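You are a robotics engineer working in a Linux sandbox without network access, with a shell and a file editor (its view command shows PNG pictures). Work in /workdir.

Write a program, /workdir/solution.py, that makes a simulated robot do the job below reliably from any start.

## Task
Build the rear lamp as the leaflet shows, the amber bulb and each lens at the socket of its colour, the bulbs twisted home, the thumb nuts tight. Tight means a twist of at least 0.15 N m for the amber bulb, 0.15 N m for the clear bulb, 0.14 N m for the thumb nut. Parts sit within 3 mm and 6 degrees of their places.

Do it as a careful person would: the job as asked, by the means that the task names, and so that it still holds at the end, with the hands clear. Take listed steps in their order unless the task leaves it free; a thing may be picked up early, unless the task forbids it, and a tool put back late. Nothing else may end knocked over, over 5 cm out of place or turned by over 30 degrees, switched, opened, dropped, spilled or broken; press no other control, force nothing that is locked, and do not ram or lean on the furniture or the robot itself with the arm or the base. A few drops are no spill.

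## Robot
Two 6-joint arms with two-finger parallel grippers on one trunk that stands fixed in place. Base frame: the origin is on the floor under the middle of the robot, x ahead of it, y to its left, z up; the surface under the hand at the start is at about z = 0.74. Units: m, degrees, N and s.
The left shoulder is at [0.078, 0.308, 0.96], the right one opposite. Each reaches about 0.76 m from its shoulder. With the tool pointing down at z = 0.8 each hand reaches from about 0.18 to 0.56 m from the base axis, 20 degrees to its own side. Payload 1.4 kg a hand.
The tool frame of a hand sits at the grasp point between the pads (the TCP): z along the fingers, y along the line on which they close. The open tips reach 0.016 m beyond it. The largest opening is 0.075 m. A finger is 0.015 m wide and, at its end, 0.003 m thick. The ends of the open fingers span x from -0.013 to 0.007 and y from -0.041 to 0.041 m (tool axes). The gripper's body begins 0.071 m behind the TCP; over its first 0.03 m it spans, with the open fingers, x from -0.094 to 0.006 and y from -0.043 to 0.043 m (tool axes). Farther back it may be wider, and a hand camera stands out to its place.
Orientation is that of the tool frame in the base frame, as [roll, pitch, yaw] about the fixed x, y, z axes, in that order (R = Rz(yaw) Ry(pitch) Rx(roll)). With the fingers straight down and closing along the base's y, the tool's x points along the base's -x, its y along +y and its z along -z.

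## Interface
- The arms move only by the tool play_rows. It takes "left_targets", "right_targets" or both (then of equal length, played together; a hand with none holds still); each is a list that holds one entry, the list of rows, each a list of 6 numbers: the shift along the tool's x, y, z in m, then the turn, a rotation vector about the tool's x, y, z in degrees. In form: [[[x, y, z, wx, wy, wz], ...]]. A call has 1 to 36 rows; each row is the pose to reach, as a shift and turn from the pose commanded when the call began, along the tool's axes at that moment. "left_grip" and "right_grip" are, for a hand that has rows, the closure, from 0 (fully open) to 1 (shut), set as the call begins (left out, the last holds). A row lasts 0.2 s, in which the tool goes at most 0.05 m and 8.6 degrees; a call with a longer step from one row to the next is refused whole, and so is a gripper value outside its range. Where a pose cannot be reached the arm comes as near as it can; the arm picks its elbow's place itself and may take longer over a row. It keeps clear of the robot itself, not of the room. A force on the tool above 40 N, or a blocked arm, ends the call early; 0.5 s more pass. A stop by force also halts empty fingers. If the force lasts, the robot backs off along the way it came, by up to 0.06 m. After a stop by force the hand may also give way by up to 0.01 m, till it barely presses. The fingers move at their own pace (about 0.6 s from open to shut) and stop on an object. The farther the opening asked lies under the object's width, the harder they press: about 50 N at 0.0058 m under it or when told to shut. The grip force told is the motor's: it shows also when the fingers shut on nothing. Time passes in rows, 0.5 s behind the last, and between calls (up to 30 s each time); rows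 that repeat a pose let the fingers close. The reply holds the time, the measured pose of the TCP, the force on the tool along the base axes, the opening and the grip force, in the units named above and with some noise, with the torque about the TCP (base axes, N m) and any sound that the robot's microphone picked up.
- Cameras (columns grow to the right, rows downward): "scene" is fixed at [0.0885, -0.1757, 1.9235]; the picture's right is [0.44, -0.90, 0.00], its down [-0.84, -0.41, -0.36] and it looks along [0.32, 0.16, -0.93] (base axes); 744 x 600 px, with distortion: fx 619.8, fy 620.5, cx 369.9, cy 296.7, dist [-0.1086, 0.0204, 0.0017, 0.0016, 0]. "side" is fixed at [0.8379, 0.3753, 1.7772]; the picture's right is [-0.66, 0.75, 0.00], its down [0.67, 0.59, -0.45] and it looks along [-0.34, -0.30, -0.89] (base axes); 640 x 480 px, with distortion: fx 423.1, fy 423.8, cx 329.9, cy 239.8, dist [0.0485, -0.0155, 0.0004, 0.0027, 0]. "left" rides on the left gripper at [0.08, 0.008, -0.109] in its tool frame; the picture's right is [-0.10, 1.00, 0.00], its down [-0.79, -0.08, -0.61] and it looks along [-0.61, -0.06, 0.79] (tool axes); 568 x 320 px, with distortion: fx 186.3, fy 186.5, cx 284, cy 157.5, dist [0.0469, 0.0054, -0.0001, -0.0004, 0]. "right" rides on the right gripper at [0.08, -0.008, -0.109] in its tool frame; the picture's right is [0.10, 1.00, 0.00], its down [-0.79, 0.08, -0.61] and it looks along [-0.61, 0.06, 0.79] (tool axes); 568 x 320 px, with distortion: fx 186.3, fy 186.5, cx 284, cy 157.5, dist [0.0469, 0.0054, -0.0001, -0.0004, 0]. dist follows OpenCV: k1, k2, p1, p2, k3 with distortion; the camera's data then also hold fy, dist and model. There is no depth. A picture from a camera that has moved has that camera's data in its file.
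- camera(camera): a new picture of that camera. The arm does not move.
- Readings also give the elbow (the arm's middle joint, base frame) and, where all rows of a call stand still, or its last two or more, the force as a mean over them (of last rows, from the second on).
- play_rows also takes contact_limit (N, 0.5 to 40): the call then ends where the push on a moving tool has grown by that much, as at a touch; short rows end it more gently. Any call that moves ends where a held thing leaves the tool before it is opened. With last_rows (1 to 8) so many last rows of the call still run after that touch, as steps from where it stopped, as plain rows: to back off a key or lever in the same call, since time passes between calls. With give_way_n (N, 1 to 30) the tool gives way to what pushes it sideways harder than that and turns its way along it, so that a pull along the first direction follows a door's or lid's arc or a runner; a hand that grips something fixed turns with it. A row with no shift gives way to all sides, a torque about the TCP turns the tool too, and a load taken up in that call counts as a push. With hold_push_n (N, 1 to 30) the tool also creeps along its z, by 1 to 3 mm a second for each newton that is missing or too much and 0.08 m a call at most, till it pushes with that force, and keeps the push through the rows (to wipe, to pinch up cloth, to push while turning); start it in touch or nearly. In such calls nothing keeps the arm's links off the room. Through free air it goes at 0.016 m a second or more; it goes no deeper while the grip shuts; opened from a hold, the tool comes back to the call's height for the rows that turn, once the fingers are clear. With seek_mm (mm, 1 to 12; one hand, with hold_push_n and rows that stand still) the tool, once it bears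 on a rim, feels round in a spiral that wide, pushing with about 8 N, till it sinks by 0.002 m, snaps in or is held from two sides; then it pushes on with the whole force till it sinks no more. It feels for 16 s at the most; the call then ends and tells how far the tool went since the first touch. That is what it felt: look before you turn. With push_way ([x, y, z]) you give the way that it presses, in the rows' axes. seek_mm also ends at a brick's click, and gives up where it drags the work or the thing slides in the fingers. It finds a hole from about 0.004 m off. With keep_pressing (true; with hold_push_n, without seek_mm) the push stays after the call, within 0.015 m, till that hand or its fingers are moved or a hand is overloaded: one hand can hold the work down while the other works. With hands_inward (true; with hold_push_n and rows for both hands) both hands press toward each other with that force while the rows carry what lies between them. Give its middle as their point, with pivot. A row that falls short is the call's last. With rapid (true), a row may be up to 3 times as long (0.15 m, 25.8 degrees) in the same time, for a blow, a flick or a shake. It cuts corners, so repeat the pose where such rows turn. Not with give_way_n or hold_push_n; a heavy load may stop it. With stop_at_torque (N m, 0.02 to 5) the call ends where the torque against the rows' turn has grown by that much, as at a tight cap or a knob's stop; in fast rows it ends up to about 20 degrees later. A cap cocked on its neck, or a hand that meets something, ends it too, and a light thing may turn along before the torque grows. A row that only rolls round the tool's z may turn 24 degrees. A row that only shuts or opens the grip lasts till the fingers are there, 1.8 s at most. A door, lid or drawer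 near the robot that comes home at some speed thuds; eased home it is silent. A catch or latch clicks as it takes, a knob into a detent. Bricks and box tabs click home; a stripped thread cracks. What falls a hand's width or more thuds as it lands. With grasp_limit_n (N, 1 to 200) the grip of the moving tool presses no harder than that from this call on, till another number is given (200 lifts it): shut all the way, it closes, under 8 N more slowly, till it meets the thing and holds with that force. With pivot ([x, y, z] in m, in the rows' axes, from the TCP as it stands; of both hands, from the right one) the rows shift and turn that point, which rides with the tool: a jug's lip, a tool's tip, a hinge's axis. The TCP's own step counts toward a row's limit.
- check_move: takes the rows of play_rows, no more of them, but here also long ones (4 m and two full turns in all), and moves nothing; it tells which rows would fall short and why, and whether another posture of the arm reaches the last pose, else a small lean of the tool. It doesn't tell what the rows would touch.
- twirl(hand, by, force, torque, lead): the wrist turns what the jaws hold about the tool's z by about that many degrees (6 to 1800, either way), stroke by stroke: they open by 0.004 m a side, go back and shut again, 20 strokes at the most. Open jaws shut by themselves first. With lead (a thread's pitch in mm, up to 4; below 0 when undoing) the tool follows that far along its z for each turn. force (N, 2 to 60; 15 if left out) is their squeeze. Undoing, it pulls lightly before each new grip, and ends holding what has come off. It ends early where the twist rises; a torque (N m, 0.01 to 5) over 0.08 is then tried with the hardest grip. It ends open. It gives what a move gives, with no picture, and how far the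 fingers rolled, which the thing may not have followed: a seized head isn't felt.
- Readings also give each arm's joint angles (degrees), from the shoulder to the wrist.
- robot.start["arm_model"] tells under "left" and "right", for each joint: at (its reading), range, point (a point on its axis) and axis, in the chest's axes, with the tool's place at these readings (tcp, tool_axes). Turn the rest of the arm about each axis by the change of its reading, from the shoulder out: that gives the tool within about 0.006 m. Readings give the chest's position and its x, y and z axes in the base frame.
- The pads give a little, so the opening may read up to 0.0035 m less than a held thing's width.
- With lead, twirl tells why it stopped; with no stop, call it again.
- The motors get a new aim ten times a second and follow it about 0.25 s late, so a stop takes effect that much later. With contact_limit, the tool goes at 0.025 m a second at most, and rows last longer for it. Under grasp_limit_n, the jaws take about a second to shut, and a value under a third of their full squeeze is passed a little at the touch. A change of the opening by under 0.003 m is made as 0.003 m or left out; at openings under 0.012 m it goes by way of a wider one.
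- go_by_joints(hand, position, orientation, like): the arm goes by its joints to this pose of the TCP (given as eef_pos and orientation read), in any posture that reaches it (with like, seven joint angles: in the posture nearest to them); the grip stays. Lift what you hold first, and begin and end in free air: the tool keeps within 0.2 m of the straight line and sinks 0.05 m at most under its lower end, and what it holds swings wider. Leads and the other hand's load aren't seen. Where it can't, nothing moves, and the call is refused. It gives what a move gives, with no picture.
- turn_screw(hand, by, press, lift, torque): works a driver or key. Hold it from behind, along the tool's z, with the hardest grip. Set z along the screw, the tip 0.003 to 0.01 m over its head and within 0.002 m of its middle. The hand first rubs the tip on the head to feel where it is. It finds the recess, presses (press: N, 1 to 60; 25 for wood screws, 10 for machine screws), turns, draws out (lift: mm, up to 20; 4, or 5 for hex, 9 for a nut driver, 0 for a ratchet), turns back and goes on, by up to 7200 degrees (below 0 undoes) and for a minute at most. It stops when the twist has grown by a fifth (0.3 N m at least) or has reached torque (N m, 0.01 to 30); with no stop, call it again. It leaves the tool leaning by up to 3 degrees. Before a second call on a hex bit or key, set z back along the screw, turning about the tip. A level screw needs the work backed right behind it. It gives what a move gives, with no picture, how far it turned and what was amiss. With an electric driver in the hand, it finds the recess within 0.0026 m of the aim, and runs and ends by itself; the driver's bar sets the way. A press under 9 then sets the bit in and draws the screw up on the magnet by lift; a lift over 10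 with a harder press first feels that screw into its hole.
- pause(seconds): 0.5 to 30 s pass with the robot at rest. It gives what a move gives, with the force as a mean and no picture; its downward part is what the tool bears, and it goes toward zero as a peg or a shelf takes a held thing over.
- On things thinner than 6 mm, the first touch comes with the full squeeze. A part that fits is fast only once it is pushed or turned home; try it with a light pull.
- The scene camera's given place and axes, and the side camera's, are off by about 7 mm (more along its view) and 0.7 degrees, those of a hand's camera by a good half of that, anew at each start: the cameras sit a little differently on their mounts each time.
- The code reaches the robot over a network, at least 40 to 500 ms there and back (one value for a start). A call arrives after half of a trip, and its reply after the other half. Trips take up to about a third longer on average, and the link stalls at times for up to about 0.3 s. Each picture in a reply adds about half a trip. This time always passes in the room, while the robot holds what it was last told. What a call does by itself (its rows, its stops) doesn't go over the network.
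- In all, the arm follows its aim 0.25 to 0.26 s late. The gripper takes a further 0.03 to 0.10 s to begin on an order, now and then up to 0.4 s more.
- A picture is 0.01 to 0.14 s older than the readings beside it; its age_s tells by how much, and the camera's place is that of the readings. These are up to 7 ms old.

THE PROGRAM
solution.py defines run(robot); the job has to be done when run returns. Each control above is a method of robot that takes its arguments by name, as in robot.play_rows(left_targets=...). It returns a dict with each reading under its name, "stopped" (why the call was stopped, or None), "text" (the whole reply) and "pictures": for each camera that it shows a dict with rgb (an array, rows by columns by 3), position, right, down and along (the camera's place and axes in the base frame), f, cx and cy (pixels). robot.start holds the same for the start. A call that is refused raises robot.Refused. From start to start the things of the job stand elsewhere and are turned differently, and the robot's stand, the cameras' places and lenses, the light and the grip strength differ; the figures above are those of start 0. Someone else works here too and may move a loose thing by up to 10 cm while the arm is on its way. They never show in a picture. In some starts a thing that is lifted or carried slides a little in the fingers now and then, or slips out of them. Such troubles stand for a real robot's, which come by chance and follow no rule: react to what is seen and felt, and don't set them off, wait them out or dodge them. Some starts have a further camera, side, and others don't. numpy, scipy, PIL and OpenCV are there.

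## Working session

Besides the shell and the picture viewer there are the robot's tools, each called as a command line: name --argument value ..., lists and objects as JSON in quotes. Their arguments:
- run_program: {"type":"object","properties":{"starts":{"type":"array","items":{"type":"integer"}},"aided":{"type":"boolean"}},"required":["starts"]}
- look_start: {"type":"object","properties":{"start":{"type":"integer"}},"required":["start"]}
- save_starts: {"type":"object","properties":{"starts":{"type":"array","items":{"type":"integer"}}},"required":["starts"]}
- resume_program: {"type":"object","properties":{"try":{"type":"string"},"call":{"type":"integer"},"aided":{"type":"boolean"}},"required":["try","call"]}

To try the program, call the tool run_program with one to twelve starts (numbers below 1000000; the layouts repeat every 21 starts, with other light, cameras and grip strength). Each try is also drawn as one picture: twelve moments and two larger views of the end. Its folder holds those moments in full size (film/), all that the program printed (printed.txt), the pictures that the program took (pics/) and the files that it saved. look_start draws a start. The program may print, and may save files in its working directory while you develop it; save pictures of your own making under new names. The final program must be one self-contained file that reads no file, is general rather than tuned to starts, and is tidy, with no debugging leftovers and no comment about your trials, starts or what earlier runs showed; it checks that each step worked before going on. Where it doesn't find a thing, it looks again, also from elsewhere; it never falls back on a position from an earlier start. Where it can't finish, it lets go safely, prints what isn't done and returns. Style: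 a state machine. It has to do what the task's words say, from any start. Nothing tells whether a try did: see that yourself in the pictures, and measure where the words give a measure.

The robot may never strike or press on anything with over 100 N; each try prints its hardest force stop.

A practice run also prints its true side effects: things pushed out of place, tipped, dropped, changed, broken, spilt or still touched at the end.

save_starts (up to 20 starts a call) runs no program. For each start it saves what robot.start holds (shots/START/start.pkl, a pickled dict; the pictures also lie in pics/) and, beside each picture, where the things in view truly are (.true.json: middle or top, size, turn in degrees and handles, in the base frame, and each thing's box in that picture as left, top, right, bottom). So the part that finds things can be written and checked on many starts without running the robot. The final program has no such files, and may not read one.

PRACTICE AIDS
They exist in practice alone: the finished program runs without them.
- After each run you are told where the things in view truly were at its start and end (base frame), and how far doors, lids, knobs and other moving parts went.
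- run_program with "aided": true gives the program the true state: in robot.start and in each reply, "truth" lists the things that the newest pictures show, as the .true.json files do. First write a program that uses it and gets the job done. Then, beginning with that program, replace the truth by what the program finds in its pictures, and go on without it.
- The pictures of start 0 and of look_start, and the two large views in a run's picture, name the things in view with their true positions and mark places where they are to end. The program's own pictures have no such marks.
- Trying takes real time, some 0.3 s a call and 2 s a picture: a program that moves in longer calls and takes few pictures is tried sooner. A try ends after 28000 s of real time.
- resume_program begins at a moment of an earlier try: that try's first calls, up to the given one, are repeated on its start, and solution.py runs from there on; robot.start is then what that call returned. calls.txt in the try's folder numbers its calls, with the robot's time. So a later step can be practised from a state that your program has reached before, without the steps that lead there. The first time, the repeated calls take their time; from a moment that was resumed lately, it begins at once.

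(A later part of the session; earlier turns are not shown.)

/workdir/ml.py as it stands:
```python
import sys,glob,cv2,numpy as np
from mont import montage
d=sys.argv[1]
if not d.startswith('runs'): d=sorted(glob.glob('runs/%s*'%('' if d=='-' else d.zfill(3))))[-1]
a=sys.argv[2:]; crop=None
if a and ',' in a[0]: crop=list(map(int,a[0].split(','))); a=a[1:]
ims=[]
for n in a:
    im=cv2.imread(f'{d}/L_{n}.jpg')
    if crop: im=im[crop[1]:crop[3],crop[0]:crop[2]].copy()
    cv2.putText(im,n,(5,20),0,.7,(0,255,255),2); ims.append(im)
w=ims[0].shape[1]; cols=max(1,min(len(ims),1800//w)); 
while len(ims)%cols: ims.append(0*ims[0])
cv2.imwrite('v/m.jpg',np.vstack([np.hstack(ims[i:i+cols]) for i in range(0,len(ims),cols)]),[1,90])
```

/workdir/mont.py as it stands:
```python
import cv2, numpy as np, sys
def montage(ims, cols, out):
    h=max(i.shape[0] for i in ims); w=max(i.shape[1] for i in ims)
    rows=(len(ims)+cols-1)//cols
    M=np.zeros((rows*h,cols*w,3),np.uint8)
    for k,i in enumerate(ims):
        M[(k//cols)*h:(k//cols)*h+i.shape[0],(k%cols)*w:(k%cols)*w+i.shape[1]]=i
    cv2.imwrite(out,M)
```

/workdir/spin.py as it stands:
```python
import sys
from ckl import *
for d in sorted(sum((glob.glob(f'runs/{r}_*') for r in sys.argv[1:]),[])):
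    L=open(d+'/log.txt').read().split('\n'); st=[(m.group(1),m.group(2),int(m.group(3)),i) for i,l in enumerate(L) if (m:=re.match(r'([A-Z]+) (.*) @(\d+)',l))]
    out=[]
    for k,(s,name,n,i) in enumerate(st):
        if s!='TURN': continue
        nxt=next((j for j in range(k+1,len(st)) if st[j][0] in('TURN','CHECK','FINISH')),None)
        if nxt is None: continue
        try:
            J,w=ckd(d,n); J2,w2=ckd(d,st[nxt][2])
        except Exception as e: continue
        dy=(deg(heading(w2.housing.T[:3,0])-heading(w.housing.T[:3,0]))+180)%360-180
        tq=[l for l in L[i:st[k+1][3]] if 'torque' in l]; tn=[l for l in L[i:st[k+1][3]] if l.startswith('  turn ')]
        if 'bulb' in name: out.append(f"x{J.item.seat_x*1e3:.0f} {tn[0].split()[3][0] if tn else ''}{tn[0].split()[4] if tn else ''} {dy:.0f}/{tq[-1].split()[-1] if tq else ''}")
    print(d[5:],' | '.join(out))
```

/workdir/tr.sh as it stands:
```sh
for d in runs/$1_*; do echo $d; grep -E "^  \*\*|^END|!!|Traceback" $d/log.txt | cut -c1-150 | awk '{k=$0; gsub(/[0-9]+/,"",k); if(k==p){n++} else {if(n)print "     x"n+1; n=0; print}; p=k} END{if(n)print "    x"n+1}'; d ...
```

run_program --starts '[233,236,239,240,245,251,243,246,242,244,247,249]' --aided true

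```text
start 233: the program ran to its end; ended at 1725 s after 888 calls; force stops 0; side effects: none; picture: runs/092_start233/film.png
truly, at the start (base frame, m): lamp housing middle [0.592, -0.046, 0.764], turned -25.0 degrees; reflector bowl middle [0.425, 0.377, 0.756], turned -1.0 degrees; amber lens middle [0.536, -0.542, 0.759], turned -12.0 degrees; reflector bowl middle [0.509, 0.118, 0.756], turned -58.0 degrees; red lens middle [0.582, -0.202, 0.759], turned -90.0 degrees; reflector bowl middle [0.71, 0.105, 0.756], turned 1.0 degrees; clear lens middle [0.583, -0.346, 0.759], turned -95.0 degrees; blue seal middle [0.73, 0.322, 0.758], turned -63.0 degrees; chrome bezel middle [0.696, -0.328, 0.76], turned -97.0 degrees; amber bulb middle [0.498, 0.272, 0.769], turned -85.0 degrees; clear bulb middle [0.436, 0.246, 0.751], turned -111.0 degrees; clear bulb middle [0.467, 0.465, 0.751], turned 114.0 degrees; thumb nut middle [0.463, -0.23, 0.747], turned -34.0 degrees; thumb nut middle [0.414, -0.321, 0.747], turned -170.0 degrees; bulb block middle [0.498, 0.272, 0.748], turned -85.0 degrees; reflector block middle [0.578, 0.306, 0.747], turned -90.0 degrees
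truly, at the end (base frame, m): lamp housing middle [0.463, -0.047, 0.764], turned -86.0 degrees; reflector bowl middle [0.452, 0.026, 0.764], turned -87.0 degrees; amber lens middle [0.452, 0.026, 0.791], turned 54.0 degrees; reflector bowl middle [0.456, -0.048, 0.764], turned -88.0 degrees; red lens middle [0.456, -0.048, 0.791], turned -13.0 degrees; reflector bowl middle [0.462, -0.121, 0.764], turned -52.0 degrees; clear lens middle [0.462, -0.121, 0.791], turned -74.0 degrees; blue seal middle [0.456, -0.047, 0.771], turned -86.0 degrees; chrome bezel middle [0.457, -0.048, 0.779], turned -86.0 degrees; amber bulb middle [0.452, 0.026, 0.777], turned -171.0 degrees; clear bulb middle [0.456, -0.048, 0.777], turned 99.0 degrees; clear bulb middle [0.461, -0.122, 0.777], turned 88.0 degrees; thumb nut middle [0.448, 0.09, 0.789], turned -125.0 degrees; thumb nut middle [0.465, -0.185, 0.789], turned -147.0 degrees
The lamp is built.
setbacks 1

start 236: the program ran to its end; ended at 2389 s after 1196 calls; force stops 0; side effects: none; picture: runs/092_start236/film.png
truly, at the start (base frame, m): lamp housing middle [0.561, -0.042, 0.764], turned -148.0 degrees; reflector bowl middle [0.564, 0.414, 0.756], turned -112.0 degrees; amber lens middle [0.462, -0.534, 0.759], turned -139.0 degrees; reflector bowl middle [0.465, 0.425, 0.756], turned 161.0 degrees; red lens middle [0.432, -0.276, 0.759], turned 1.0 degrees; reflector bowl middle [0.588, 0.16, 0.764], turned -151.0 degrees; clear lens middle [0.548, -0.26, 0.759], turned -97.0 degrees; blue seal middle [0.771, 0.267, 0.758], turned -116.0 degrees; chrome bezel middle [0.665, -0.382, 0.76], turned -85.0 degrees; amber bulb middle [0.367, 0.244, 0.751], turned 101.0 degrees; clear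 bulb middle [0.363, 0.176, 0.751], turned 93.0 degrees; clear bulb middle [0.456, 0.273, 0.769], turned -99.0 degrees; thumb nut middle [0.435, -0.364, 0.747], turned -122.0 degrees; thumb nut middle [0.506, -0.365, 0.747], turned -41.0 degrees; bulb block middle [0.447, 0.216, 0.748], turned -99.0 degrees; reflector block middle [0.566, 0.273, 0.747], turned -85.0 degrees
truly, at the end (base frame, m): lamp housing middle [0.415, -0.071, 0.764], turned -88.0 degrees; reflector bowl middle [0.408, -0.071, 0.764], turned -167.0 degrees; amber lens middle [0.406, 0.003, 0.791], turned -86.0 degrees; reflector bowl middle [0.406, 0.003, 0.764], turned 132.0 degrees; red lens middle [0.408, -0.071, 0.791], turned 0.0 degrees; clear lens middle [0.41, -0.145, 0.791], turned -175.0 degrees; blue seal middle [0.408, -0.071, 0.771], turned -88.0 degrees; chrome bezel middle [0.408, -0.071, 0.779], turned -89.0 degrees; amber bulb middle [0.406, 0.003, 0.777], turned 98.0 degrees; clear bulb middle [0.41, -0.145, 0.777], turned 136.0 degrees; thumb nut middle [0.404, 0.067, 0.789], turned -58.0 degrees; thumb nut middle [0.412, -0.209, 0.789], turned -69.0 degrees
The lamp is built.
setbacks 12

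start 239: the program ran to its end; ended at 1758 s after 837 calls; force stops 0; side effects: none; picture: runs/092_start239/film.png
truly, at the start (base frame, m): lamp housing middle [0.454, -0.03, 0.764], turned 34.0 degrees; reflector bowl middle [0.698, 0.28, 0.756], turned 114.0 degrees; amber lens middle [0.456, -0.45, 0.759], turned -179.0 degrees; reflector bowl middle [0.48, 0.3, 0.764], turned -88.0 degrees; red lens middle [0.481, -0.248, 0.759], turned 154.0 degrees; reflector bowl middle [0.332, 0.337, 0.756], turned 37.0 degrees; clear lens middle [0.45, -0.355, 0.759], turned -77.0 degrees; blue seal middle [0.585, 0.369, 0.758], turned -85.0 degrees; chrome bezel middle [0.605, -0.386, 0.76], turned -92.0 degrees; amber bulb middle [0.325, 0.154, 0.751], turned 91.0 degrees; clear bulb middle [0.408, 0.172, 0.751], turned 20.0 degrees; clear bulb middle [0.408, 0.363, 0.769], turned -87.0 degrees; thumb nut middle [0.361, -0.19, 0.747], turned 123.0 degrees; thumb nut middle [0.348, -0.441, 0.747], turned -50.0 degrees; bulb block middle [0.411, 0.305, 0.748], turned -87.0 degrees; reflector block middle [0.48, 0.3, 0.747], turned -88.0 degrees
truly, at the end (base frame, m): lamp housing middle [0.409, 0.005, 0.764], turned 55.0 degrees; reflector bowl middle [0.373, -0.06, 0.764], turned 62.0 degrees; amber lens middle [0.374, -0.06, 0.791], turned -113.0 degrees; reflector bowl middle [0.414, 0.001, 0.764], turned -97.0 degrees; red lens middle [0.415, 0.0, 0.791], turned 138.0 degrees; reflector bowl middle [0.457, 0.061, 0.764], turned -34.0 degrees; clear lens middle [0.457, 0.061, 0.791], turned -28.0 degrees; blue seal middle [0.415, 0.001, 0.771], turned -125.0 degrees; chrome bezel middle [0.415, 0.0, 0.779], turned -125.0 degrees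; amber bulb middle [0.372, -0.06, 0.777], turned -159.0 degrees; clear bulb middle [0.415, 0.001, 0.777], turned 42.0 degrees; clear bulb middle [0.457, 0.062, 0.777], turned 163.0 degrees; thumb nut middle [0.494, 0.114, 0.789], turned 130.0 degrees; thumb nut middle [0.336, -0.112, 0.789], turned -27.0 degrees
The lamp is built.
setbacks 0

start 240: the program ran to its end; ended at 1734 s after 877 calls; force stops 1, the hardest at 40 N; side effects: none; picture: runs/092_start240/film.png
truly, at the start (base frame, m): lamp housing middle [0.581, 0.001, 0.764], turned -93.0 degrees; reflector bowl middle [0.588, 0.503, 0.756], turned -58.0 degrees; amber lens middle [0.485, -0.482, 0.759], turned 52.0 degrees; reflector bowl middle [0.459, 0.037, 0.756], turned 105.0 degrees; red lens middle [0.579, -0.24, 0.759], turned -80.0 degrees; reflector bowl middle [0.725, 0.129, 0.756], turned 21.0 degrees; clear lens middle [0.545, -0.365, 0.759], turned -118.0 degrees; blue seal middle [0.71, 0.34, 0.758], turned -96.0 degrees; chrome bezel middle [0.73, -0.377, 0.76], turned -94.0 degrees; amber bulb middle [0.417, 0.343, 0.751], turned -117.0 degrees; clear bulb middle [0.459, 0.12, 0.751], turned -177.0 degrees; clear bulb middle [0.487, 0.445, 0.751], turned -49.0 degrees; thumb nut middle [0.438, -0.185, 0.747], turned 118.0 degrees; thumb nut middle [0.437, -0.255, 0.747], turned 46.0 degrees; bulb block middle [0.483, 0.276, 0.748], turned -90.0 degrees; reflector block middle [0.578, 0.306, 0.747], turned -90.0 degrees
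truly, at the end (base frame, m): lamp housing middle [0.443, 0.014, 0.764], turned -83.0 degrees; reflector bowl middle [0.436, 0.012, 0.764], turned -117.0 degrees; amber lens middle [0.428, 0.086, 0.791], turned 123.0 degrees; reflector bowl middle [0.428, 0.086, 0.764], turned -159.0 degrees; red lens middle [0.436, 0.013, 0.791], turned -17.0 degrees; reflector bowl middle [0.445, -0.061, 0.764], turned -53.0 degrees; clear lens middle [0.445, -0.061, 0.791], turned -64.0 degrees; blue seal middle [0.436, 0.013, 0.771], turned -83.0 degrees; chrome bezel middle [0.436, 0.014, 0.779], turned -84.0 degrees; amber bulb middle [0.428, 0.086, 0.777], turned 130.0 degrees; clear bulb middle [0.436, 0.013, 0.777], turned 110.0 degrees; clear bulb middle [0.445, -0.061, 0.777], turned 102.0 degrees; thumb nut middle [0.42, 0.15, 0.789], turned 101.0 degrees; thumb nut middle [0.453, -0.124, 0.789], turned 81.0 degrees
The lamp is built.
setbacks 3

start 245: the program ran to its end; ended at 2265 s after 1070 calls; force stops 1, the hardest at 40 N; side effects: none; picture: runs/092_start245/film.png
truly, at the start (base frame, m): lamp housing middle [0.575, -0.014, 0.764], turned -90.0 degrees; reflector bowl middle [0.453, 0.475, 0.756], turned 128.0 degrees; amber lens middle [0.513, -0.51, 0.759], turned 3.0 degrees; reflector bowl middle [0.531, 0.336, 0.764], turned -83.0 degrees; red lens middle [0.44, -0.117, 0.759], turned -26.0 degrees; reflector bowl middle [0.701, -0.015, 0.756], turned -122.0 degrees; clear lens middle [0.548, -0.348, 0.759], turned 28.0 degrees; blue seal middle [0.697, 0.346, 0.758], turned -63.0 degrees; chrome bezel middle [0.668, -0.385, 0.76], turned -87.0 degrees; amber bulb middle [0.378, 0.235, 0.751], turned -53.0 degrees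; clear bulb middle [0.435, 0.021, 0.751], turned 159.0 degrees; clear bulb middle [0.367, 0.351, 0.751], turned -45.0 degrees; thumb nut middle [0.388, -0.271, 0.747], turned 120.0 degrees; thumb nut middle [0.445, -0.452, 0.747], turned -158.0 degrees; bulb block middle [0.433, 0.276, 0.748], turned -90.0 degrees; reflector block middle [0.53, 0.299, 0.747], turned -98.0 degrees
truly, at the end (base frame, m): lamp housing middle [0.446, -0.098, 0.764], turned -75.0 degrees; reflector bowl middle [0.421, -0.028, 0.764], turned 103.0 degrees; amber lens middle [0.421, -0.028, 0.791], turned 88.0 degrees; reflector bowl middle [0.44, -0.099, 0.764], turned -133.0 degrees; red lens middle [0.44, -0.1, 0.791], turned 10.0 degrees; reflector bowl middle [0.459, -0.171, 0.764], turned -155.0 degrees; clear lens middle [0.459, -0.171, 0.791], turned 21.0 degrees; blue seal middle [0.44, -0.099, 0.771], turned -75.0 degrees; chrome bezel middle [0.44, -0.099, 0.779], turned -75.0 degrees; amber bulb middle [0.42, -0.028, 0.777], turned 100.0 degrees; clear bulb middle [0.459, -0.171, 0.777], turned 180.0 degrees; clear bulb middle [0.44, -0.1, 0.777], turned 88.0 degrees; thumb nut middle [0.476, -0.233, 0.789], turned 77.0 degrees; thumb nut middle [0.404, 0.034, 0.789], turned -86.0 degrees
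The lamp is built.
setbacks 8

start 251: the program ran to its end; ended at 1716 s after 843 calls; force stops 0; side effects: none; picture: runs/092_start251/film.png
truly, at the start (base frame, m): lamp housing middle [0.472, -0.044, 0.764], turned -88.0 degrees; reflector bowl middle [0.715, 0.013, 0.756], turned -91.0 degrees; amber lens middle [0.527, -0.492, 0.759], turned 176.0 degrees; reflector bowl middle [0.586, 0.097, 0.756], turned 7.0 degrees; red lens middle [0.581, -0.182, 0.759], turned 3.0 degrees; reflector bowl middle [0.63, -0.066, 0.756], turned -108.0 degrees; clear lens middle [0.516, -0.37, 0.759], turned -9.0 degrees; blue seal middle [0.679, 0.323, 0.758], turned -92.0 degrees; chrome bezel middle [0.686, -0.306, 0.76], turned -85.0 degrees; amber bulb middle [0.427, 0.236, 0.751], turned 82.0 degrees; clear bulb middle [0.41, 0.149, 0.751], turned -180.0 degrees; clear bulb middle [0.513, 0.424, 0.751], turned -131.0 degrees; thumb nut middle [0.503, -0.287, 0.747], turned -81.0 degrees; thumb nut middle [0.447, -0.339, 0.747], turned 154.0 degrees; bulb block middle [0.483, 0.276, 0.748], turned -90.0 degrees; reflector block middle [0.578, 0.306, 0.747], turned -90.0 degrees
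truly, at the end (base frame, m): lamp housing middle [0.47, -0.046, 0.764], turned -89.0 degrees; reflector bowl middle [0.466, -0.12, 0.764], turned -113.0 degrees; amber lens middle [0.463, 0.029, 0.791], turned -126.0 degrees; reflector bowl middle [0.462, 0.028, 0.764], turned -26.0 degrees; red lens middle [0.465, -0.046, 0.791], turned -6.0 degrees; reflector bowl middle [0.464, -0.046, 0.764], turned -103.0 degrees; clear lens middle [0.466, -0.12, 0.791], turned 23.0 degrees; blue seal middle [0.463, -0.046, 0.771], turned -89.0 degrees; chrome bezel middle [0.464, -0.046, 0.779], turned -89.0 degrees; amber bulb middle [0.461, 0.028, 0.777], turned 102.0 degrees; clear bulb middle [0.465, -0.12, 0.777], turned 136.0 degrees; clear bulb middle [0.463, -0.046, 0.777], turned 95.0 degrees; thumb nut middle [0.46, 0.092, 0.789], turned -51.0 degrees; thumb nut middle [0.467, -0.184, 0.789], turned -140.0 degrees
The lamp is built.
setbacks 2

start 243: the program ran to its end; ended at 1727 s after 902 calls; force stops 0; side effects: none; picture: runs/092_start243/film.png
truly, at the start (base frame, m): lamp housing middle [0.606, -0.104, 0.764], turned -173.0 degrees; reflector bowl middle [0.45, 0.501, 0.756], turned -88.0 degrees; amber lens middle [0.545, -0.444, 0.759], turned -135.0 degrees; reflector bowl middle [0.701, 0.019, 0.756], turned -122.0 degrees; red lens middle [0.578, -0.244, 0.759], turned -90.0 degrees; reflector bowl middle [0.543, 0.096, 0.756], turned -83.0 degrees; clear lens middle [0.468, -0.316, 0.759], turned -89.0 degrees; blue seal middle [0.696, 0.322, 0.758], turned -98.0 degrees; chrome bezel middle [0.706, -0.386, 0.76], turned -97.0 degrees; amber bulb middle [0.418, 0.225, 0.751], turned -179.0 degrees; clear bulb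 middle [0.45, 0.136, 0.751], turned 97.0 degrees; clear bulb middle [0.425, 0.307, 0.751], turned 73.0 degrees; thumb nut middle [0.561, -0.312, 0.747], turned 140.0 degrees; thumb nut middle [0.422, -0.432, 0.747], turned 2.0 degrees; bulb block middle [0.483, 0.276, 0.748], turned -90.0 degrees; reflector block middle [0.578, 0.306, 0.747], turned -90.0 degrees
truly, at the end (base frame, m): lamp housing middle [0.461, -0.096, 0.764], turned -92.0 degrees; reflector bowl middle [0.457, -0.021, 0.764], turned -160.0 degrees; amber lens middle [0.457, -0.021, 0.791], turned -57.0 degrees; reflector bowl middle [0.451, -0.169, 0.764], turned 153.0 degrees; red lens middle [0.455, -0.095, 0.791], turned -11.0 degrees; reflector bowl middle [0.454, -0.095, 0.764], turned -114.0 degrees; clear lens middle [0.451, -0.169, 0.791], turned -114.0 degrees; blue seal middle [0.454, -0.095, 0.771], turned -92.0 degrees; chrome bezel middle [0.454, -0.096, 0.779], turned -92.0 degrees; amber bulb middle [0.457, -0.021, 0.777], turned 84.0 degrees; clear bulb middle [0.454, -0.095, 0.777], turned 122.0 degrees; thumb nut middle [0.459, 0.043, 0.789], turned 163.0 degrees; thumb nut middle [0.448, -0.233, 0.789], turned 8.0 degrees
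The lamp is built.
setbacks 0

start 246: the program ran to its end; ended at 1712 s after 885 calls; force stops 0; side effects: none; picture: runs/092_start246/film.png
truly, at the start (base frame, m): lamp housing middle [0.463, 0.107, 0.764], turned 117.0 degrees; reflector bowl middle [0.513, 0.578, 0.76], turned -85.0 degrees; amber lens middle [0.484, -0.357, 0.759], turned -118.0 degrees; reflector bowl middle [0.486, 0.442, 0.76], turned -107.0 degrees; red lens middle [0.478, -0.131, 0.759], turned -121.0 degrees; reflector bowl middle [0.661, 0.042, 0.756], turned -123.0 degrees; clear lens middle [0.538, -0.251, 0.759], turned 165.0 degrees; blue seal middle [0.668, 0.393, 0.758], turned -102.0 degrees; chrome bezel middle [0.671, -0.201, 0.76], turned -94.0 degrees; amber bulb middle [0.433, 0.376, 0.769], turned -90.0 degrees; clear bulb middle [0.373, 0.369, 0.751], turned -29.0 degrees; clear bulb middle [0.383, 0.451, 0.751], turned 48.0 degrees; thumb nut middle [0.396, -0.113, 0.747], turned -129.0 degrees; thumb nut middle [0.384, -0.16, 0.747], turned 89.0 degrees; bulb block middle [0.433, 0.376, 0.748], turned -90.0 degrees; reflector block middle [0.538, 0.439, 0.747], turned -95.0 degrees
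truly, at the end (base frame, m): lamp housing middle [0.414, 0.073, 0.764], turned 95.0 degrees; reflector bowl middle [0.422, 0.074, 0.764], turned -117.0 degrees; amber lens middle [0.429, 0.0, 0.791], turned -73.0 degrees; reflector bowl middle [0.415, 0.147, 0.764], turned 155.0 degrees; red lens middle [0.421, 0.073, 0.791], turned -95.0 degrees; reflector bowl middle [0.429, 0.0, 0.764], turned -159.0 degrees; clear lens middle [0.415, 0.147, 0.791], turned -149.0 degrees; blue seal middle [0.421, 0.073, 0.771], turned -84.0 degrees; chrome bezel middle [0.422, 0.074, 0.779], turned -85.0 degrees; amber bulb middle [0.428, 0.0, 0.777], turned 135.0 degrees; clear bulb middle [0.414, 0.148, 0.777], turned -9.0 degrees; clear bulb middle [0.421, 0.074, 0.777], turned 149.0 degrees; thumb nut middle [0.408, 0.211, 0.789], turned 64.0 degrees; thumb nut middle [0.434, -0.063, 0.789], turned 3.0 degrees
The lamp is built.
setbacks 4

start 242: the program ran to its end; ended at 1808 s after 836 calls; force stops 0; side effects: none; picture: runs/092_start242/film.png
truly, at the start (base frame, m): lamp housing middle [0.585, 0.055, 0.764], turned 9.0 degrees; reflector bowl middle [0.549, 0.421, 0.76], turned -104.0 degrees; amber lens middle [0.57, -0.362, 0.759], turned -87.0 degrees; reflector bowl middle [0.578, 0.302, 0.764], turned 99.0 degrees; red lens middle [0.525, -0.108, 0.759], turned 121.0 degrees; reflector bowl middle [0.509, 0.603, 0.756], turned 109.0 degrees; clear lens middle [0.557, -0.264, 0.759], turned 93.0 degrees; blue seal middle [0.698, 0.437, 0.758], turned -93.0 degrees; chrome bezel middle [0.673, -0.275, 0.76], turned -91.0 degrees; amber bulb middle [0.406, 0.312, 0.751], turned 64.0 degrees; clear bulb middle [0.533, 0.177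, 0.751], turned -57.0 degrees; clear bulb middle [0.416, 0.431, 0.751], turned 25.0 degrees; thumb nut middle [0.546, -0.185, 0.747], turned -3.0 degrees; thumb nut middle [0.429, -0.274, 0.747], turned 66.0 degrees; bulb block middle [0.483, 0.376, 0.748], turned -90.0 degrees; reflector block middle [0.578, 0.346, 0.747], turned -99.0 degrees
truly, at the end (base frame, m): lamp housing middle [0.427, -0.012, 0.764], turned 88.0 degrees; reflector bowl middle [0.436, 0.061, 0.764], turned -147.0 degrees; amber lens middle [0.432, -0.086, 0.791], turned -60.0 degrees; reflector bowl middle [0.434, -0.013, 0.764], turned 58.0 degrees; red lens middle [0.434, -0.013, 0.791], turned -141.0 degrees; reflector bowl middle [0.431, -0.086, 0.764], turned 38.0 degrees; clear lens middle [0.437, 0.061, 0.791], turned 139.0 degrees; blue seal middle [0.434, -0.013, 0.771], turned -92.0 degrees; chrome bezel middle [0.435, -0.013, 0.779], turned -92.0 degrees; amber bulb middle [0.431, -0.086, 0.777], turned 102.0 degrees; clear bulb middle [0.434, -0.012, 0.777], turned 112.0 degrees; clear bulb middle [0.437, 0.062, 0.777], turned 122.0 degrees; thumb nut middle [0.44, 0.126, 0.789], turned 28.0 degrees; thumb nut middle [0.428, -0.15, 0.789], turned 67.0 degrees
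The lamp is built.
setbacks 0

start 244: the program ran to its end; ended at 1834 s after 874 calls; force stops 0; side effects: none; picture: runs/092_start244/film.png
truly, at the start (base frame, m): lamp housing middle [0.513, 0.175, 0.764], turned -179.0 degrees; reflector bowl middle [0.477, 0.399, 0.764], turned 70.0 degrees; amber lens middle [0.426, -0.369, 0.759], turned -73.0 degrees; reflector bowl middle [0.388, 0.558, 0.756], turned 80.0 degrees; red lens middle [0.459, -0.042, 0.759], turned -63.0 degrees; reflector bowl middle [0.542, 0.06, 0.756], turned -5.0 degrees; clear lens middle [0.46, -0.227, 0.759], turned -86.0 degrees; blue seal middle [0.592, 0.439, 0.758], turned -91.0 degrees; chrome bezel middle [0.665, -0.278, 0.76], turned -111.0 degrees; amber bulb middle [0.29, 0.346, 0.749], turned 123.0 degrees; clear bulb middle [0.309, 0.237, 0.751], turned -95.0 degrees; clear bulb middle [0.32, 0.434, 0.751], turned -65.0 degrees; thumb nut middle [0.365, -0.116, 0.747], turned 112.0 degrees; thumb nut middle [0.395, -0.286, 0.747], turned 179.0 degrees; bulb block middle [0.383, 0.376, 0.748], turned -90.0 degrees; reflector block middle [0.5, 0.443, 0.747], turned -91.0 degrees
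truly, at the end (base frame, m): lamp housing middle [0.429, 0.11, 0.764], turned -148.0 degrees; reflector bowl middle [0.425, 0.116, 0.764], turned 26.0 degrees; amber lens middle [0.487, 0.155, 0.791], turned 19.0 degrees; reflector bowl middle [0.363, 0.076, 0.764], turned 4.0 degrees; red lens middle [0.425, 0.116, 0.791], turned -2.0 degrees; reflector bowl middle [0.487, 0.156, 0.764], turned 8.0 degrees; clear lens middle [0.363, 0.076, 0.791], turned -104.0 degrees; blue seal middle [0.425, 0.116, 0.771], turned -148.0 degrees; chrome bezel middle [0.425, 0.115, 0.779], turned 32.0 degrees; amber bulb middle [0.488, 0.156, 0.777], turned -24.0 degrees; clear bulb middle [0.362, 0.077, 0.777], turned 108.0 degrees; clear bulb middle [0.425, 0.116, 0.777], turned -24.0 degrees; thumb nut middle [0.542, 0.19, 0.789], turned 127.0 degrees; thumb nut middle [0.308, 0.043, 0.789], turned -157.0 degrees; bulb block middle [0.383, 0.376, 0.748], turned -90.0 degrees
The lamp is built.
setbacks 0

start 247: the program ran to its end; ended at 2025 s after 947 calls; force stops 0; side effects: none; picture: runs/092_start247/film.png
truly, at the start (base frame, m): lamp housing middle [0.639, -0.003, 0.764], turned -91.0 degrees; reflector bowl middle [0.488, 0.406, 0.756], turned 115.0 degrees; amber lens middle [0.512, -0.443, 0.759], turned 21.0 degrees; reflector bowl middle [0.469, -0.06, 0.756], turned 65.0 degrees; red lens middle [0.562, -0.248, 0.759], turned -4.0 degrees; reflector bowl middle [0.494, 0.105, 0.756], turned -169.0 degrees; clear lens middle [0.554, -0.341, 0.759], turned -94.0 degrees; blue seal middle [0.669, 0.328, 0.758], turned -92.0 degrees; chrome bezel middle [0.701, -0.388, 0.76], turned -96.0 degrees; amber bulb middle [0.491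, 0.253, 0.769], turned -92.0 degrees; clear bulb middle [0.424, 0.181, 0.751], turned 140.0 degrees; clear bulb middle [0.42, 0.303, 0.751], turned 139.0 degrees; thumb nut middle [0.547, -0.149, 0.747], turned -106.0 degrees; thumb nut middle [0.486, -0.254, 0.747], turned 125.0 degrees; bulb block middle [0.491, 0.253, 0.748], turned -92.0 degrees; reflector block middle [0.578, 0.306, 0.747], turned -90.0 degrees
truly, at the end (base frame, m): lamp housing middle [0.455, -0.024, 0.764], turned -94.0 degrees; reflector bowl middle [0.449, -0.024, 0.764], turned 63.0 degrees; amber lens middle [0.455, 0.05, 0.791], turned 88.0 degrees; reflector bowl middle [0.443, -0.097, 0.764], turned 103.0 degrees; red lens middle [0.449, -0.023, 0.791], turned 12.0 degrees; reflector bowl middle [0.454, 0.05, 0.764], turned 167.0 degrees; clear lens middle [0.443, -0.097, 0.791], turned -100.0 degrees; blue seal middle [0.449, -0.023, 0.771], turned -94.0 degrees; chrome bezel middle [0.448, -0.024, 0.779], turned -95.0 degrees; amber bulb middle [0.454, 0.051, 0.777], turned 54.0 degrees; clear bulb middle [0.443, -0.097, 0.777], turned 91.0 degrees; clear bulb middle [0.448, -0.023, 0.777], turned 111.0 degrees; thumb nut middle [0.438, -0.161, 0.789], turned 174.0 degrees; thumb nut middle [0.459, 0.114, 0.789], turned 115.0 degrees
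The lamp is built.
setbacks 2

start 249: the program ran to its end; ended at 1613 s after 811 calls; force stops 0; side effects: none; picture: runs/092_start249/film.png
truly, at the start (base frame, m): lamp housing middle [0.579, 0.083, 0.764], turned -125.0 degrees; reflector bowl middle [0.557, 0.44, 0.764], turned 59.0 degrees; amber lens middle [0.446, -0.355, 0.759], turned 157.0 degrees; reflector bowl middle [0.559, 0.608, 0.756], turned 121.0 degrees; red lens middle [0.524, -0.15, 0.759], turned -74.0 degrees; reflector bowl middle [0.569, 0.323, 0.764], turned 9.0 degrees; clear lens middle [0.537, -0.248, 0.759], turned -92.0 degrees; blue seal middle [0.668, 0.44, 0.758], turned -92.0 degrees; chrome bezel middle [0.68, -0.281, 0.76], turned -76.0 degrees; amber bulb middle [0.379, 0.437, 0.751], turned -55.0 degrees; clear bulb middle [0.386, 0.342, 0.751], turned 91.0 degrees; clear bulb middle [0.379, 0.521, 0.751], turned 117.0 degrees; thumb nut middle [0.432, -0.103, 0.747], turned -102.0 degrees; thumb nut middle [0.404, -0.155, 0.747], turned 28.0 degrees; bulb block middle [0.433, 0.376, 0.748], turned -90.0 degrees; reflector block middle [0.548, 0.387, 0.747], turned -86.0 degrees
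truly, at the end (base frame, m): lamp housing middle [0.444, 0.126, 0.764], turned -111.0 degrees; reflector bowl middle [0.463, 0.198, 0.764], turned 29.0 degrees; amber lens middle [0.464, 0.197, 0.791], turned -165.0 degrees; reflector bowl middle [0.41, 0.06, 0.764], turned 57.0 degrees; red lens middle [0.438, 0.129, 0.791], turned -45.0 degrees; reflector bowl middle [0.437, 0.129, 0.764], turned -12.0 degrees; clear lens middle [0.41, 0.06, 0.791], turned -64.0 degrees; blue seal middle [0.437, 0.129, 0.771], turned -111.0 degrees; chrome bezel middle [0.438, 0.128, 0.779], turned -111.0 degrees; amber bulb middle [0.464, 0.198, 0.777], turned 144.0 degrees; clear bulb middle [0.437, 0.129, 0.777], turned 176.0 degrees; clear bulb middle [0.41, 0.06, 0.777], turned -31.0 degrees; thumb nut middle [0.487, 0.257, 0.789], turned -70.0 degrees; thumb nut middle [0.387, 0.0, 0.789], turned 16.0 degrees
The lamp is built.
setbacks 0
```

```bash
cd /workdir && sh tr.sh 092 && python3 spin.py 092
```

```text
runs/092_start233
  ** fit: the thumb nut does not go in
  ** The lamp is built.
END END calls 888 t 1724.7 real 2032 cpu 126 setbacks 1
runs/092_start236
  ** fetch: the reflector is not where it was
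  ** fit: the left arm stopped: stopped in row 7 (left hand): the held thing left the tool; the commanded pose is now the measured one
  ** fetch: there is no way to bring the bezel to its seat
  ** The lamp is built.
END END calls 1196 t 2389.1 real 2588 cpu 360 setbacks 12
runs/092_start239
  ** The lamp is built.
END END calls 837 t 1758.3 real 2053 cpu 129 setbacks 0
runs/092_start240
  ** fetch: the reflector is not where it was
  ** fit: the left arm stopped: stopped in row 7 (left hand): the held thing left the tool; the commanded pose is now the measured one
  ** check: the left arm stopped: stopped in row 9 (left hand): the force on the tool passed its limit at 40 N (the readings are from after the stop);
  ** The lamp is built.
END END calls 877 t 1733.9 real 2023 cpu 138 setbacks 3
runs/092_start242
  ** The lamp is built.
END END calls 836 t 1807.7 real 2019 cpu 115 setbacks 0
runs/092_start243
  ** The lamp is built.
END END calls 902 t 1726.9 real 1942 cpu 144 setbacks 0
runs/092_start244
  ** The lamp is built.
END END calls 874 t 1834.2 real 2090 cpu 151 setbacks 0
runs/092_start245
  ** fetch: the reflector cannot be gripped where it seems to be
  ** fetch: the grip on the reflector is 0 mm wide
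     x4
  ** fetch: the reflector cannot be gripped where it seems to be
  ** fetch: the grip on the reflector is 0 mm wide
  ** fetch: the right arm stopped: stopped in row 1 (right hand): the force on the tool passed its limit at 40 N (the readings are from after the stop
  ** The lamp is built.
END END calls 1070 t 2264.8 real 2566 cpu 322 setbacks 8
runs/092_start246
  ** fetch: the reflector is not where it was
     x2
  ** fetch: the reflector cannot be gripped where it seems to be
  ** fetch: the amber lens is not where it was
  ** The lamp is built.
END END calls 885 t 1712.0 real 2164 cpu 191 setbacks 4
runs/092_start247
  ** fetch: the reflector is not where it was
  ** fit: the thumb nut does not go in
  ** The lamp is built.
END END calls 947 t 2024.5 real 2264 cpu 159 setbacks 2
runs/092_start249
  ** The lamp is built.
END END calls 811 t 1613.1 real 1835 cpu 123 setbacks 0
runs/092_start251
  ** fetch: the grip on the reflector is 0 mm wide
  ** fetch: the left arm stopped: stopped in row 7 (left hand): the held thing left the tool; the commanded pose is now the measured one
  ** The lamp is built.
END END calls 843 t 1715.5 real 1950 cpu 133 setbacks 2
092_start233 x-74 l8 -3/94 | x0 r8 -0/94 | x74 r0 -0/94
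092_start236 x0 r0 0/94 | x74 r8 -0/94 | x-74 r0 -0/92
092_start239 x74 l8 -0/108 | x0 r8 0/92 | x-74 r0 -0/96
092_start240 x-74 r8 -0/94 | x74 l0 0/96 | x0 l8 -0/94
092_start242 x74 l0 -0/96 | x0 r8 -0/94 | x-74 r0 0/94
092_start243 x74 r8 -0/94 | x0 r0 0/96 | x-74 r0 -0/94
092_start244 x-74 l0 -1/94 | x74 l0 0/94 | x0 l0 -0/94
092_start245 x-74 r8 0/92 | x0 r0 -1/98 | x74 r0 -0/94
092_start246 x74 r8 -0/94 | x-74 l0 -0/94 | x0 l0 -1/94
092_start247 x74 l8 -0/94 | x0 r8 0/92 | x-74 r0 0/94
092_start249 x0 l0 -0/94 | x74 l0 0/94 | x-74 l0 0/94
092_start251 x0 r8 -0/92 | x74 r0 0/94 | x-74 l15 -0/94
```

```bash
cd /workdir && cat > ctx.sh <<'EOF'
# ctx.sh RUN pattern before after [nth]
f=runs/$1/log.txt; n=$(grep -n "$2" $f | sed -n "${5:-1}p" | cut -d: -f1); sed -n "$((n>$3?n-$3:1)),$((n+$4))p" $f | cut -c1-190
EOF
sh ctx.sh 092_start245 "cannot be gripped" 42 95
```

```text
  L146 housing 0.91/349e[-1,2,0] | refl 0.78/198e[-1,2,1]t1/0
  unsure [0.9 0.8] z 0.5 major 7 sight -7 -0.8 tool y 88
  L148 housing 0.87/361e[-1,2,0] | refl 0.73/198e[-2,2,1]t1/1
  settled [-0.2  0.4 -0.4] 1
  release reflector off [-0.1  0.7  1.3] tilt 0.3 F [-1.4  0.7  2.6]
CHECK reflector @156 t361
  seated 0.90 d1.5 [-0.1  0.8 -0.5] t1
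  astray 0.90 d2.5 [ 1.   1.2 -1.4] t1
  L159 housing 0.96/234e[-2,2,0] | refl 0.90~0.90/183e[-2,2,0]
FETCH reflector @159 t364
  pick reflector [528.5 338.  763.9] left cost 2.4 lean 25 pitch 25 -> [436.  -96.4 751.3]
  L162 seal 0.99/228e[-2,2,0] | refl 0.67~0.68/227e[-2,2,0]
  L164 seal 0.99/216e[-2,2,0] | refl 0.66~0.69/228e[-2,2,0]
  settled [1.  0.4 2.1] 1
  shut 52.4 45.9 z49
  L170 refl 0.65/161e[-1,2,1]t1/1
FIT reflector @170 t391
  L172 housing 0.71~0.70/221e[-3,2,0] | refl 0.71/161e[-3,2,1]t1/1
  unsure [0.9 0.8] z 0.4 major -44 sight -47 -0.64 tool y 48
  L174 housing 0.82/296e[-3,2,0] | refl 0.66/160e[-3,3,1]t1/1
  settled [-0.4 -0.3 -0.3] 3
  release reflector off [-0.4  0.8  0.4] tilt 0.2 F [ 0.9 -0.4  3.6]
CHECK reflector @184 t423
  seated 0.86 d1.1 [-0.5  0.5 -0.3] t0
  astray 0.83 d1.2 [-0.3  0.7 -0.5] t1
  L189 housing 0.89/334e[-3,1,0] | refl 0.86~0.83/158e[-2,2,0]
FETCH reflector @189 t428
  pick reflector [700.  -11.2 755.7] right cost 11.4 lean 57 pitch 57 WALL -> [ 574. -134.  740.]
  L195 refl 0.57~0.57/205e[-1,4,0]
  L197 refl 0.36>0.60/168e[-13,-5,0]
FETCH reflector @198 t457
  pick reflector [687.8 -19.9 756. ] right cost 8.7 lean 55 pitch 55 -> [ 574. -134.  740.]
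  L201 refl 0.21>0.54/198e[-3,5,0]
FETCH reflector @202 t465
  pick reflector [697.6  -9.6 756. ] right cost 11.2 lean 57 pitch 57 WALL -> [ 574. -134.  740.]
  L205 refl 0.65~0.65/201e[-3,6,0]
  L207 refl 0.35>0.70/160e[-14,-2,0]
FETCH reflector @208 t479
  pick reflector [686.8 -17.3 755.9] right cost 8.8 lean 55 pitch 55 -> [ 574. -134.  740.]
  L211 refl 0.31>0.55/202e[-4,5,0]
FETCH reflector @212 t489
  pick reflector [697.  -10.5 755.7] right cost 11.1 lean 57 pitch 57 WALL -> [ 574. -134.  740.]
  ** fetch: the reflector cannot be gripped where it seems to be
RECOVER reflector @212 t489
SURVEY reflector @214 t493
  survey scene [ 332. -610.  590.] leaflet  | reflector block  | bulb block  | reflector LOST
  survey side [ 332. -610.  590.] leaflet  | reflector block  | bulb block  | reflector LOST
  survey left [ 332. -610.  590.] leaflet  | reflector block e[-3,4,-3] | bulb block e[-2,3,0] | reflector e[5,377,-8]
INSPECT reflector @221 t506
  L223 seal 0.99/188e[-1,3,0] | refl 0.22>0.66/70e[6,369,14]t0/67
  L225 refl? 0.21>0.51/65e[6,369,14]t0/67
  L227 seal 1.00/246e[-1,3,0] | refl? 0.35>0.66/72e[6,369,14]t0/67
SURVEY reflector @227 t526
  survey scene [ 332. -610.  590.] leaflet  | reflector block  | bulb block  | reflector LOST
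  survey side [ 332. -610.  590.] leaflet  | reflector block  | bulb block  | reflector LOST
  survey left [ 332. -610.  590.] leaflet  | reflector block e[-3,5,-3] | bulb block e[-2,3,0] | reflector e[5,379,-8]
INSPECT reflector @234 t542
  L236 seal 0.99/174e[-1,3,0] | refl 0.18>0.69/62e[6,376,13]t0/68
  L238 refl 0.26>0.70/75e[5,366,12]t0/62
FETCH reflector @238 t554
  pick reflector [422.  339.4 775.9] left cost 4.1 lean 8 pitch 55 -> [544.4  22.4 743.1]
  L241 refl 0.42>0.67/69e[7,361,13]t0/70
  L243 refl 0.64~0.68/79e[8,361,13]t0/72
  settled [-1.  -0.  -0.8] 3
  shut 0.0 33.3 z49
  ** fetch: the grip on the reflector is 0 mm wide
RECOVER reflector @250 t596
SURVEY reflector @252 t600
INSPECT reflector @252 t600
  L255 seal 1.00/231e[-1,3,0] | refl 0.56~0.66/57e[7,361,14]t0/72
FETCH reflector @255 t604
  pick reflector [424.5 333.6 777.5] left cost 8.0 lean 21 pitch 60 -> [552.  110.  753.3]
  L258 refl 0.56>0.69/89e[9,357,14]t0/73
  L260 refl 0.58~0.58/82e[8,356,14]t0/73
  settled [0.9 1.6 1.4] 1
  shut 0.0 33.6 z50
  ** fetch: the grip on the reflector is 0 mm wide
RECOVER reflector @266 t644
SURVEY reflector @268 t648
INSPECT reflector @268 t648
  L271 refl 0.09>0.76/82e[6,340,13]t0/63
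  L273 seal 0.99/156e[-1,4,0] | refl 0.39>0.73/70e[9,328,12]t0/68
  L275 seal 1.00/353e[-1,4,0] | refl 0.62~0.66/65e[10,329,12]t0/69
FETCH reflector @275 t670
  pick reflector [427.  302.  776.2] left cost 7.6 lean 15 pitch 60 -> [552.  110.  753.3]
  L278 refl 0.62~0.69/71e[9,329,13]t0/70
  L280 refl 0.65~0.73/81e[9,329,13]t0/70
  settled [0.6 0.4 0.4] 2
  shut 0.0 40.6 z47
  ** fetch: the grip on the reflector is 0 mm wide
RECOVER reflector @286 t712
SURVEY reflector @288 t716
INSPECT reflector @288 t716
  L291 seal 1.00/352e[-1,4,0] | refl 0.64~0.67/67e[10,329,13]t0/70
FETCH reflector @291 t720
  pick reflector [426.8 302.1 777.2] left cost 10.6 lean 19 pitch 60 -> [552.  110.  753.3]
  L294 refl 0.72~0.68/89e[9,329,13]t0/71
  L296 refl 0.57~0.65/79e[8,329,13]t0/71
  settled [1.1 0.3 0.4] 0
  shut 0.0 0.0 z49
  ** fetch: the grip on the reflector is 0 mm wide
RECOVER reflector @301 t758
SURVEY reflector @303 t761
INSPECT reflector @303 t761
  L306 seal 1.00/136e[-1,4,0] | refl 0.73~0.68/57e[8,329,13]t0/71
FETCH reflector @306 t766
  pick reflector [424.8 301.9 777.2] left cost 11.2 lean 21 pitch 63 WALL -> [542.  114.2 753.3]
  ** fetch: the reflector cannot be gripped where it seems to be
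RECOVER reflector @306 t766
SURVEY reflector @308 t784
  survey scene [ 332. -610.  592.] leaflet  | reflector block  | bulb block  | reflector e[5,13,0]
INSPECT reflector @310 t789
  L315 refl 0.66>0.65/141e[-2,5,0]
FETCH reflector @315 t799
  pick reflector [698.6 -10.4 755.8] right cost 12.1 lean 57 pitch 57 WALL -> [562. -90. 740.]
  L321 refl 0.60~0.59/210e[-3,6,0]
  L323 seal 0.80/199e[-1,4,0] | refl 0.57~0.62/124e[-3,6,0]
  settled [ 0.6 -0.7  1.2] 1
  shut 0.0 57.5 z41
  ** fetch: the grip on the reflector is 0 mm wide
RECOVER reflector @328 t827
SURVEY reflector @330 t830
INSPECT reflector @330 t830
  L333 refl 0.34>0.69/168e[-3,6,0]
FETCH reflector @333 t834
  pick reflector [687.3  -5.8 756.1] left cost 10.6 lean 57 pitch 57 WALL -> [562. -70. 740.]
  L341 refl 0.56~0.51/204e[-3,7,0]
  L343 refl 0.71~0.73/119e[-3,7,0]
  settled [-0.7 -0.2 -1.8] 1
  shut 0.9 58.2 z37
  L350 refl 0.54>0.75/100e[-1,3,2]t3/3
  L352 housing? 0.68/196e[-3,3,0] | refl 0.69/100e[-2,3,0]t1/1
  release reflector off [ 0.   0.  -0.2] tilt 0.3 F [0.7 0.5 2.7]
  L356 housing? 0.34/215e[-3,3,0] | refl 0.61~0.62/224e[-3,4,0]
FETCH reflector @356 t884
  pick reflector [561.5 -69.  756.2] right cost 2.4 lean 25 pitch 25 -> [ 457.9 -165.8  751.1]
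  L363 refl 0.75~0.76/232e[-2,4,0]
  L365 refl 0.66~0.67/233e[-2,5,0]
```

```bash
cd /workdir && python3 ml.py runs/092_start245 300,60,860,420 195 197 201 207 238 243 && grep -nE "^(19[3-9]|20[0-9]) " runs/092_start245/trace.txt | cut -c1-120
```

```text
127:193 r open go tcp [ 294.4 -199.1  257.1] inH [  54.4 -165.2  256.8] lag  w 45.0 0.1 [0.1 0.6 0. ] 0.0
128:194 r travel go tcp [689.  -35.9  87. ] inH [ 18.1 260.3  86.9] lag  w 41.8 0.0 [-10.2  -3.7   1.7] 0.07
129:196 r glide pick_up tcp [693.3 -34.9  68.7] inH [ 18.5 264.7  68.5] lag  w 41.8 0.0 [0.  0.6 2. ] 0.03
130:198 r glide rise tcp [691.1 -35.6  85.5] inH [ 18.8 261.8  85.4] lag  w 41.8 0.1 [-0.3 -0.5 -2.9] 0.03
131:199 r open go tcp [690.5 -35.7  85. ] inH [ 18.6 261.3  84.9] lag  w 67.9 0.0 [-0.3 -1.  -0.2] 0.05
132:200 r travel go tcp [682.2 -21.8  86.3] inH [  2.8 257.5  86.1] lag  w 67.9 0.1 [-9.5 -4.   1.2] 0.03
133:202 r glide rise tcp [681.  -22.9 107.7] inH [  3.2 256.5 107.6] lag  w 67.9 0.0 [-0.5 -0.8 -2.8] 0.08
134:203 r open go tcp [680.4 -23.2 107.3] inH [  3.3 255.8 107.1] lag  w 44.0 0.0 [-3.  -2.  -0.1] -0.01
135:204 r travel go tcp [689.4 -35.3  84.4] inH [ 17.6 260.7  84.3] lag  w 40.9 0.0 [1.2 0.  1.2] -0.07
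136:206 r glide pick_up tcp [691.9 -34.8  66.3] inH [ 17.8 263.3  66.2] lag  w 40.9 0.1 [-1.4  0.4  2.2] -0.04
137:208 r glide rise tcp [690.8 -35.   86.7] inH [ 17.9 261.8  86.6] lag  w 40.9 0.1 [ 0.6  0.8 -2.7] -0.07
138:209 r open go tcp [690.1 -35.4  86.4] inH [ 18.  261.   86.3] lag  w 67.9 0.0 [ 6.3  2.5 -0.9] 0.01
```

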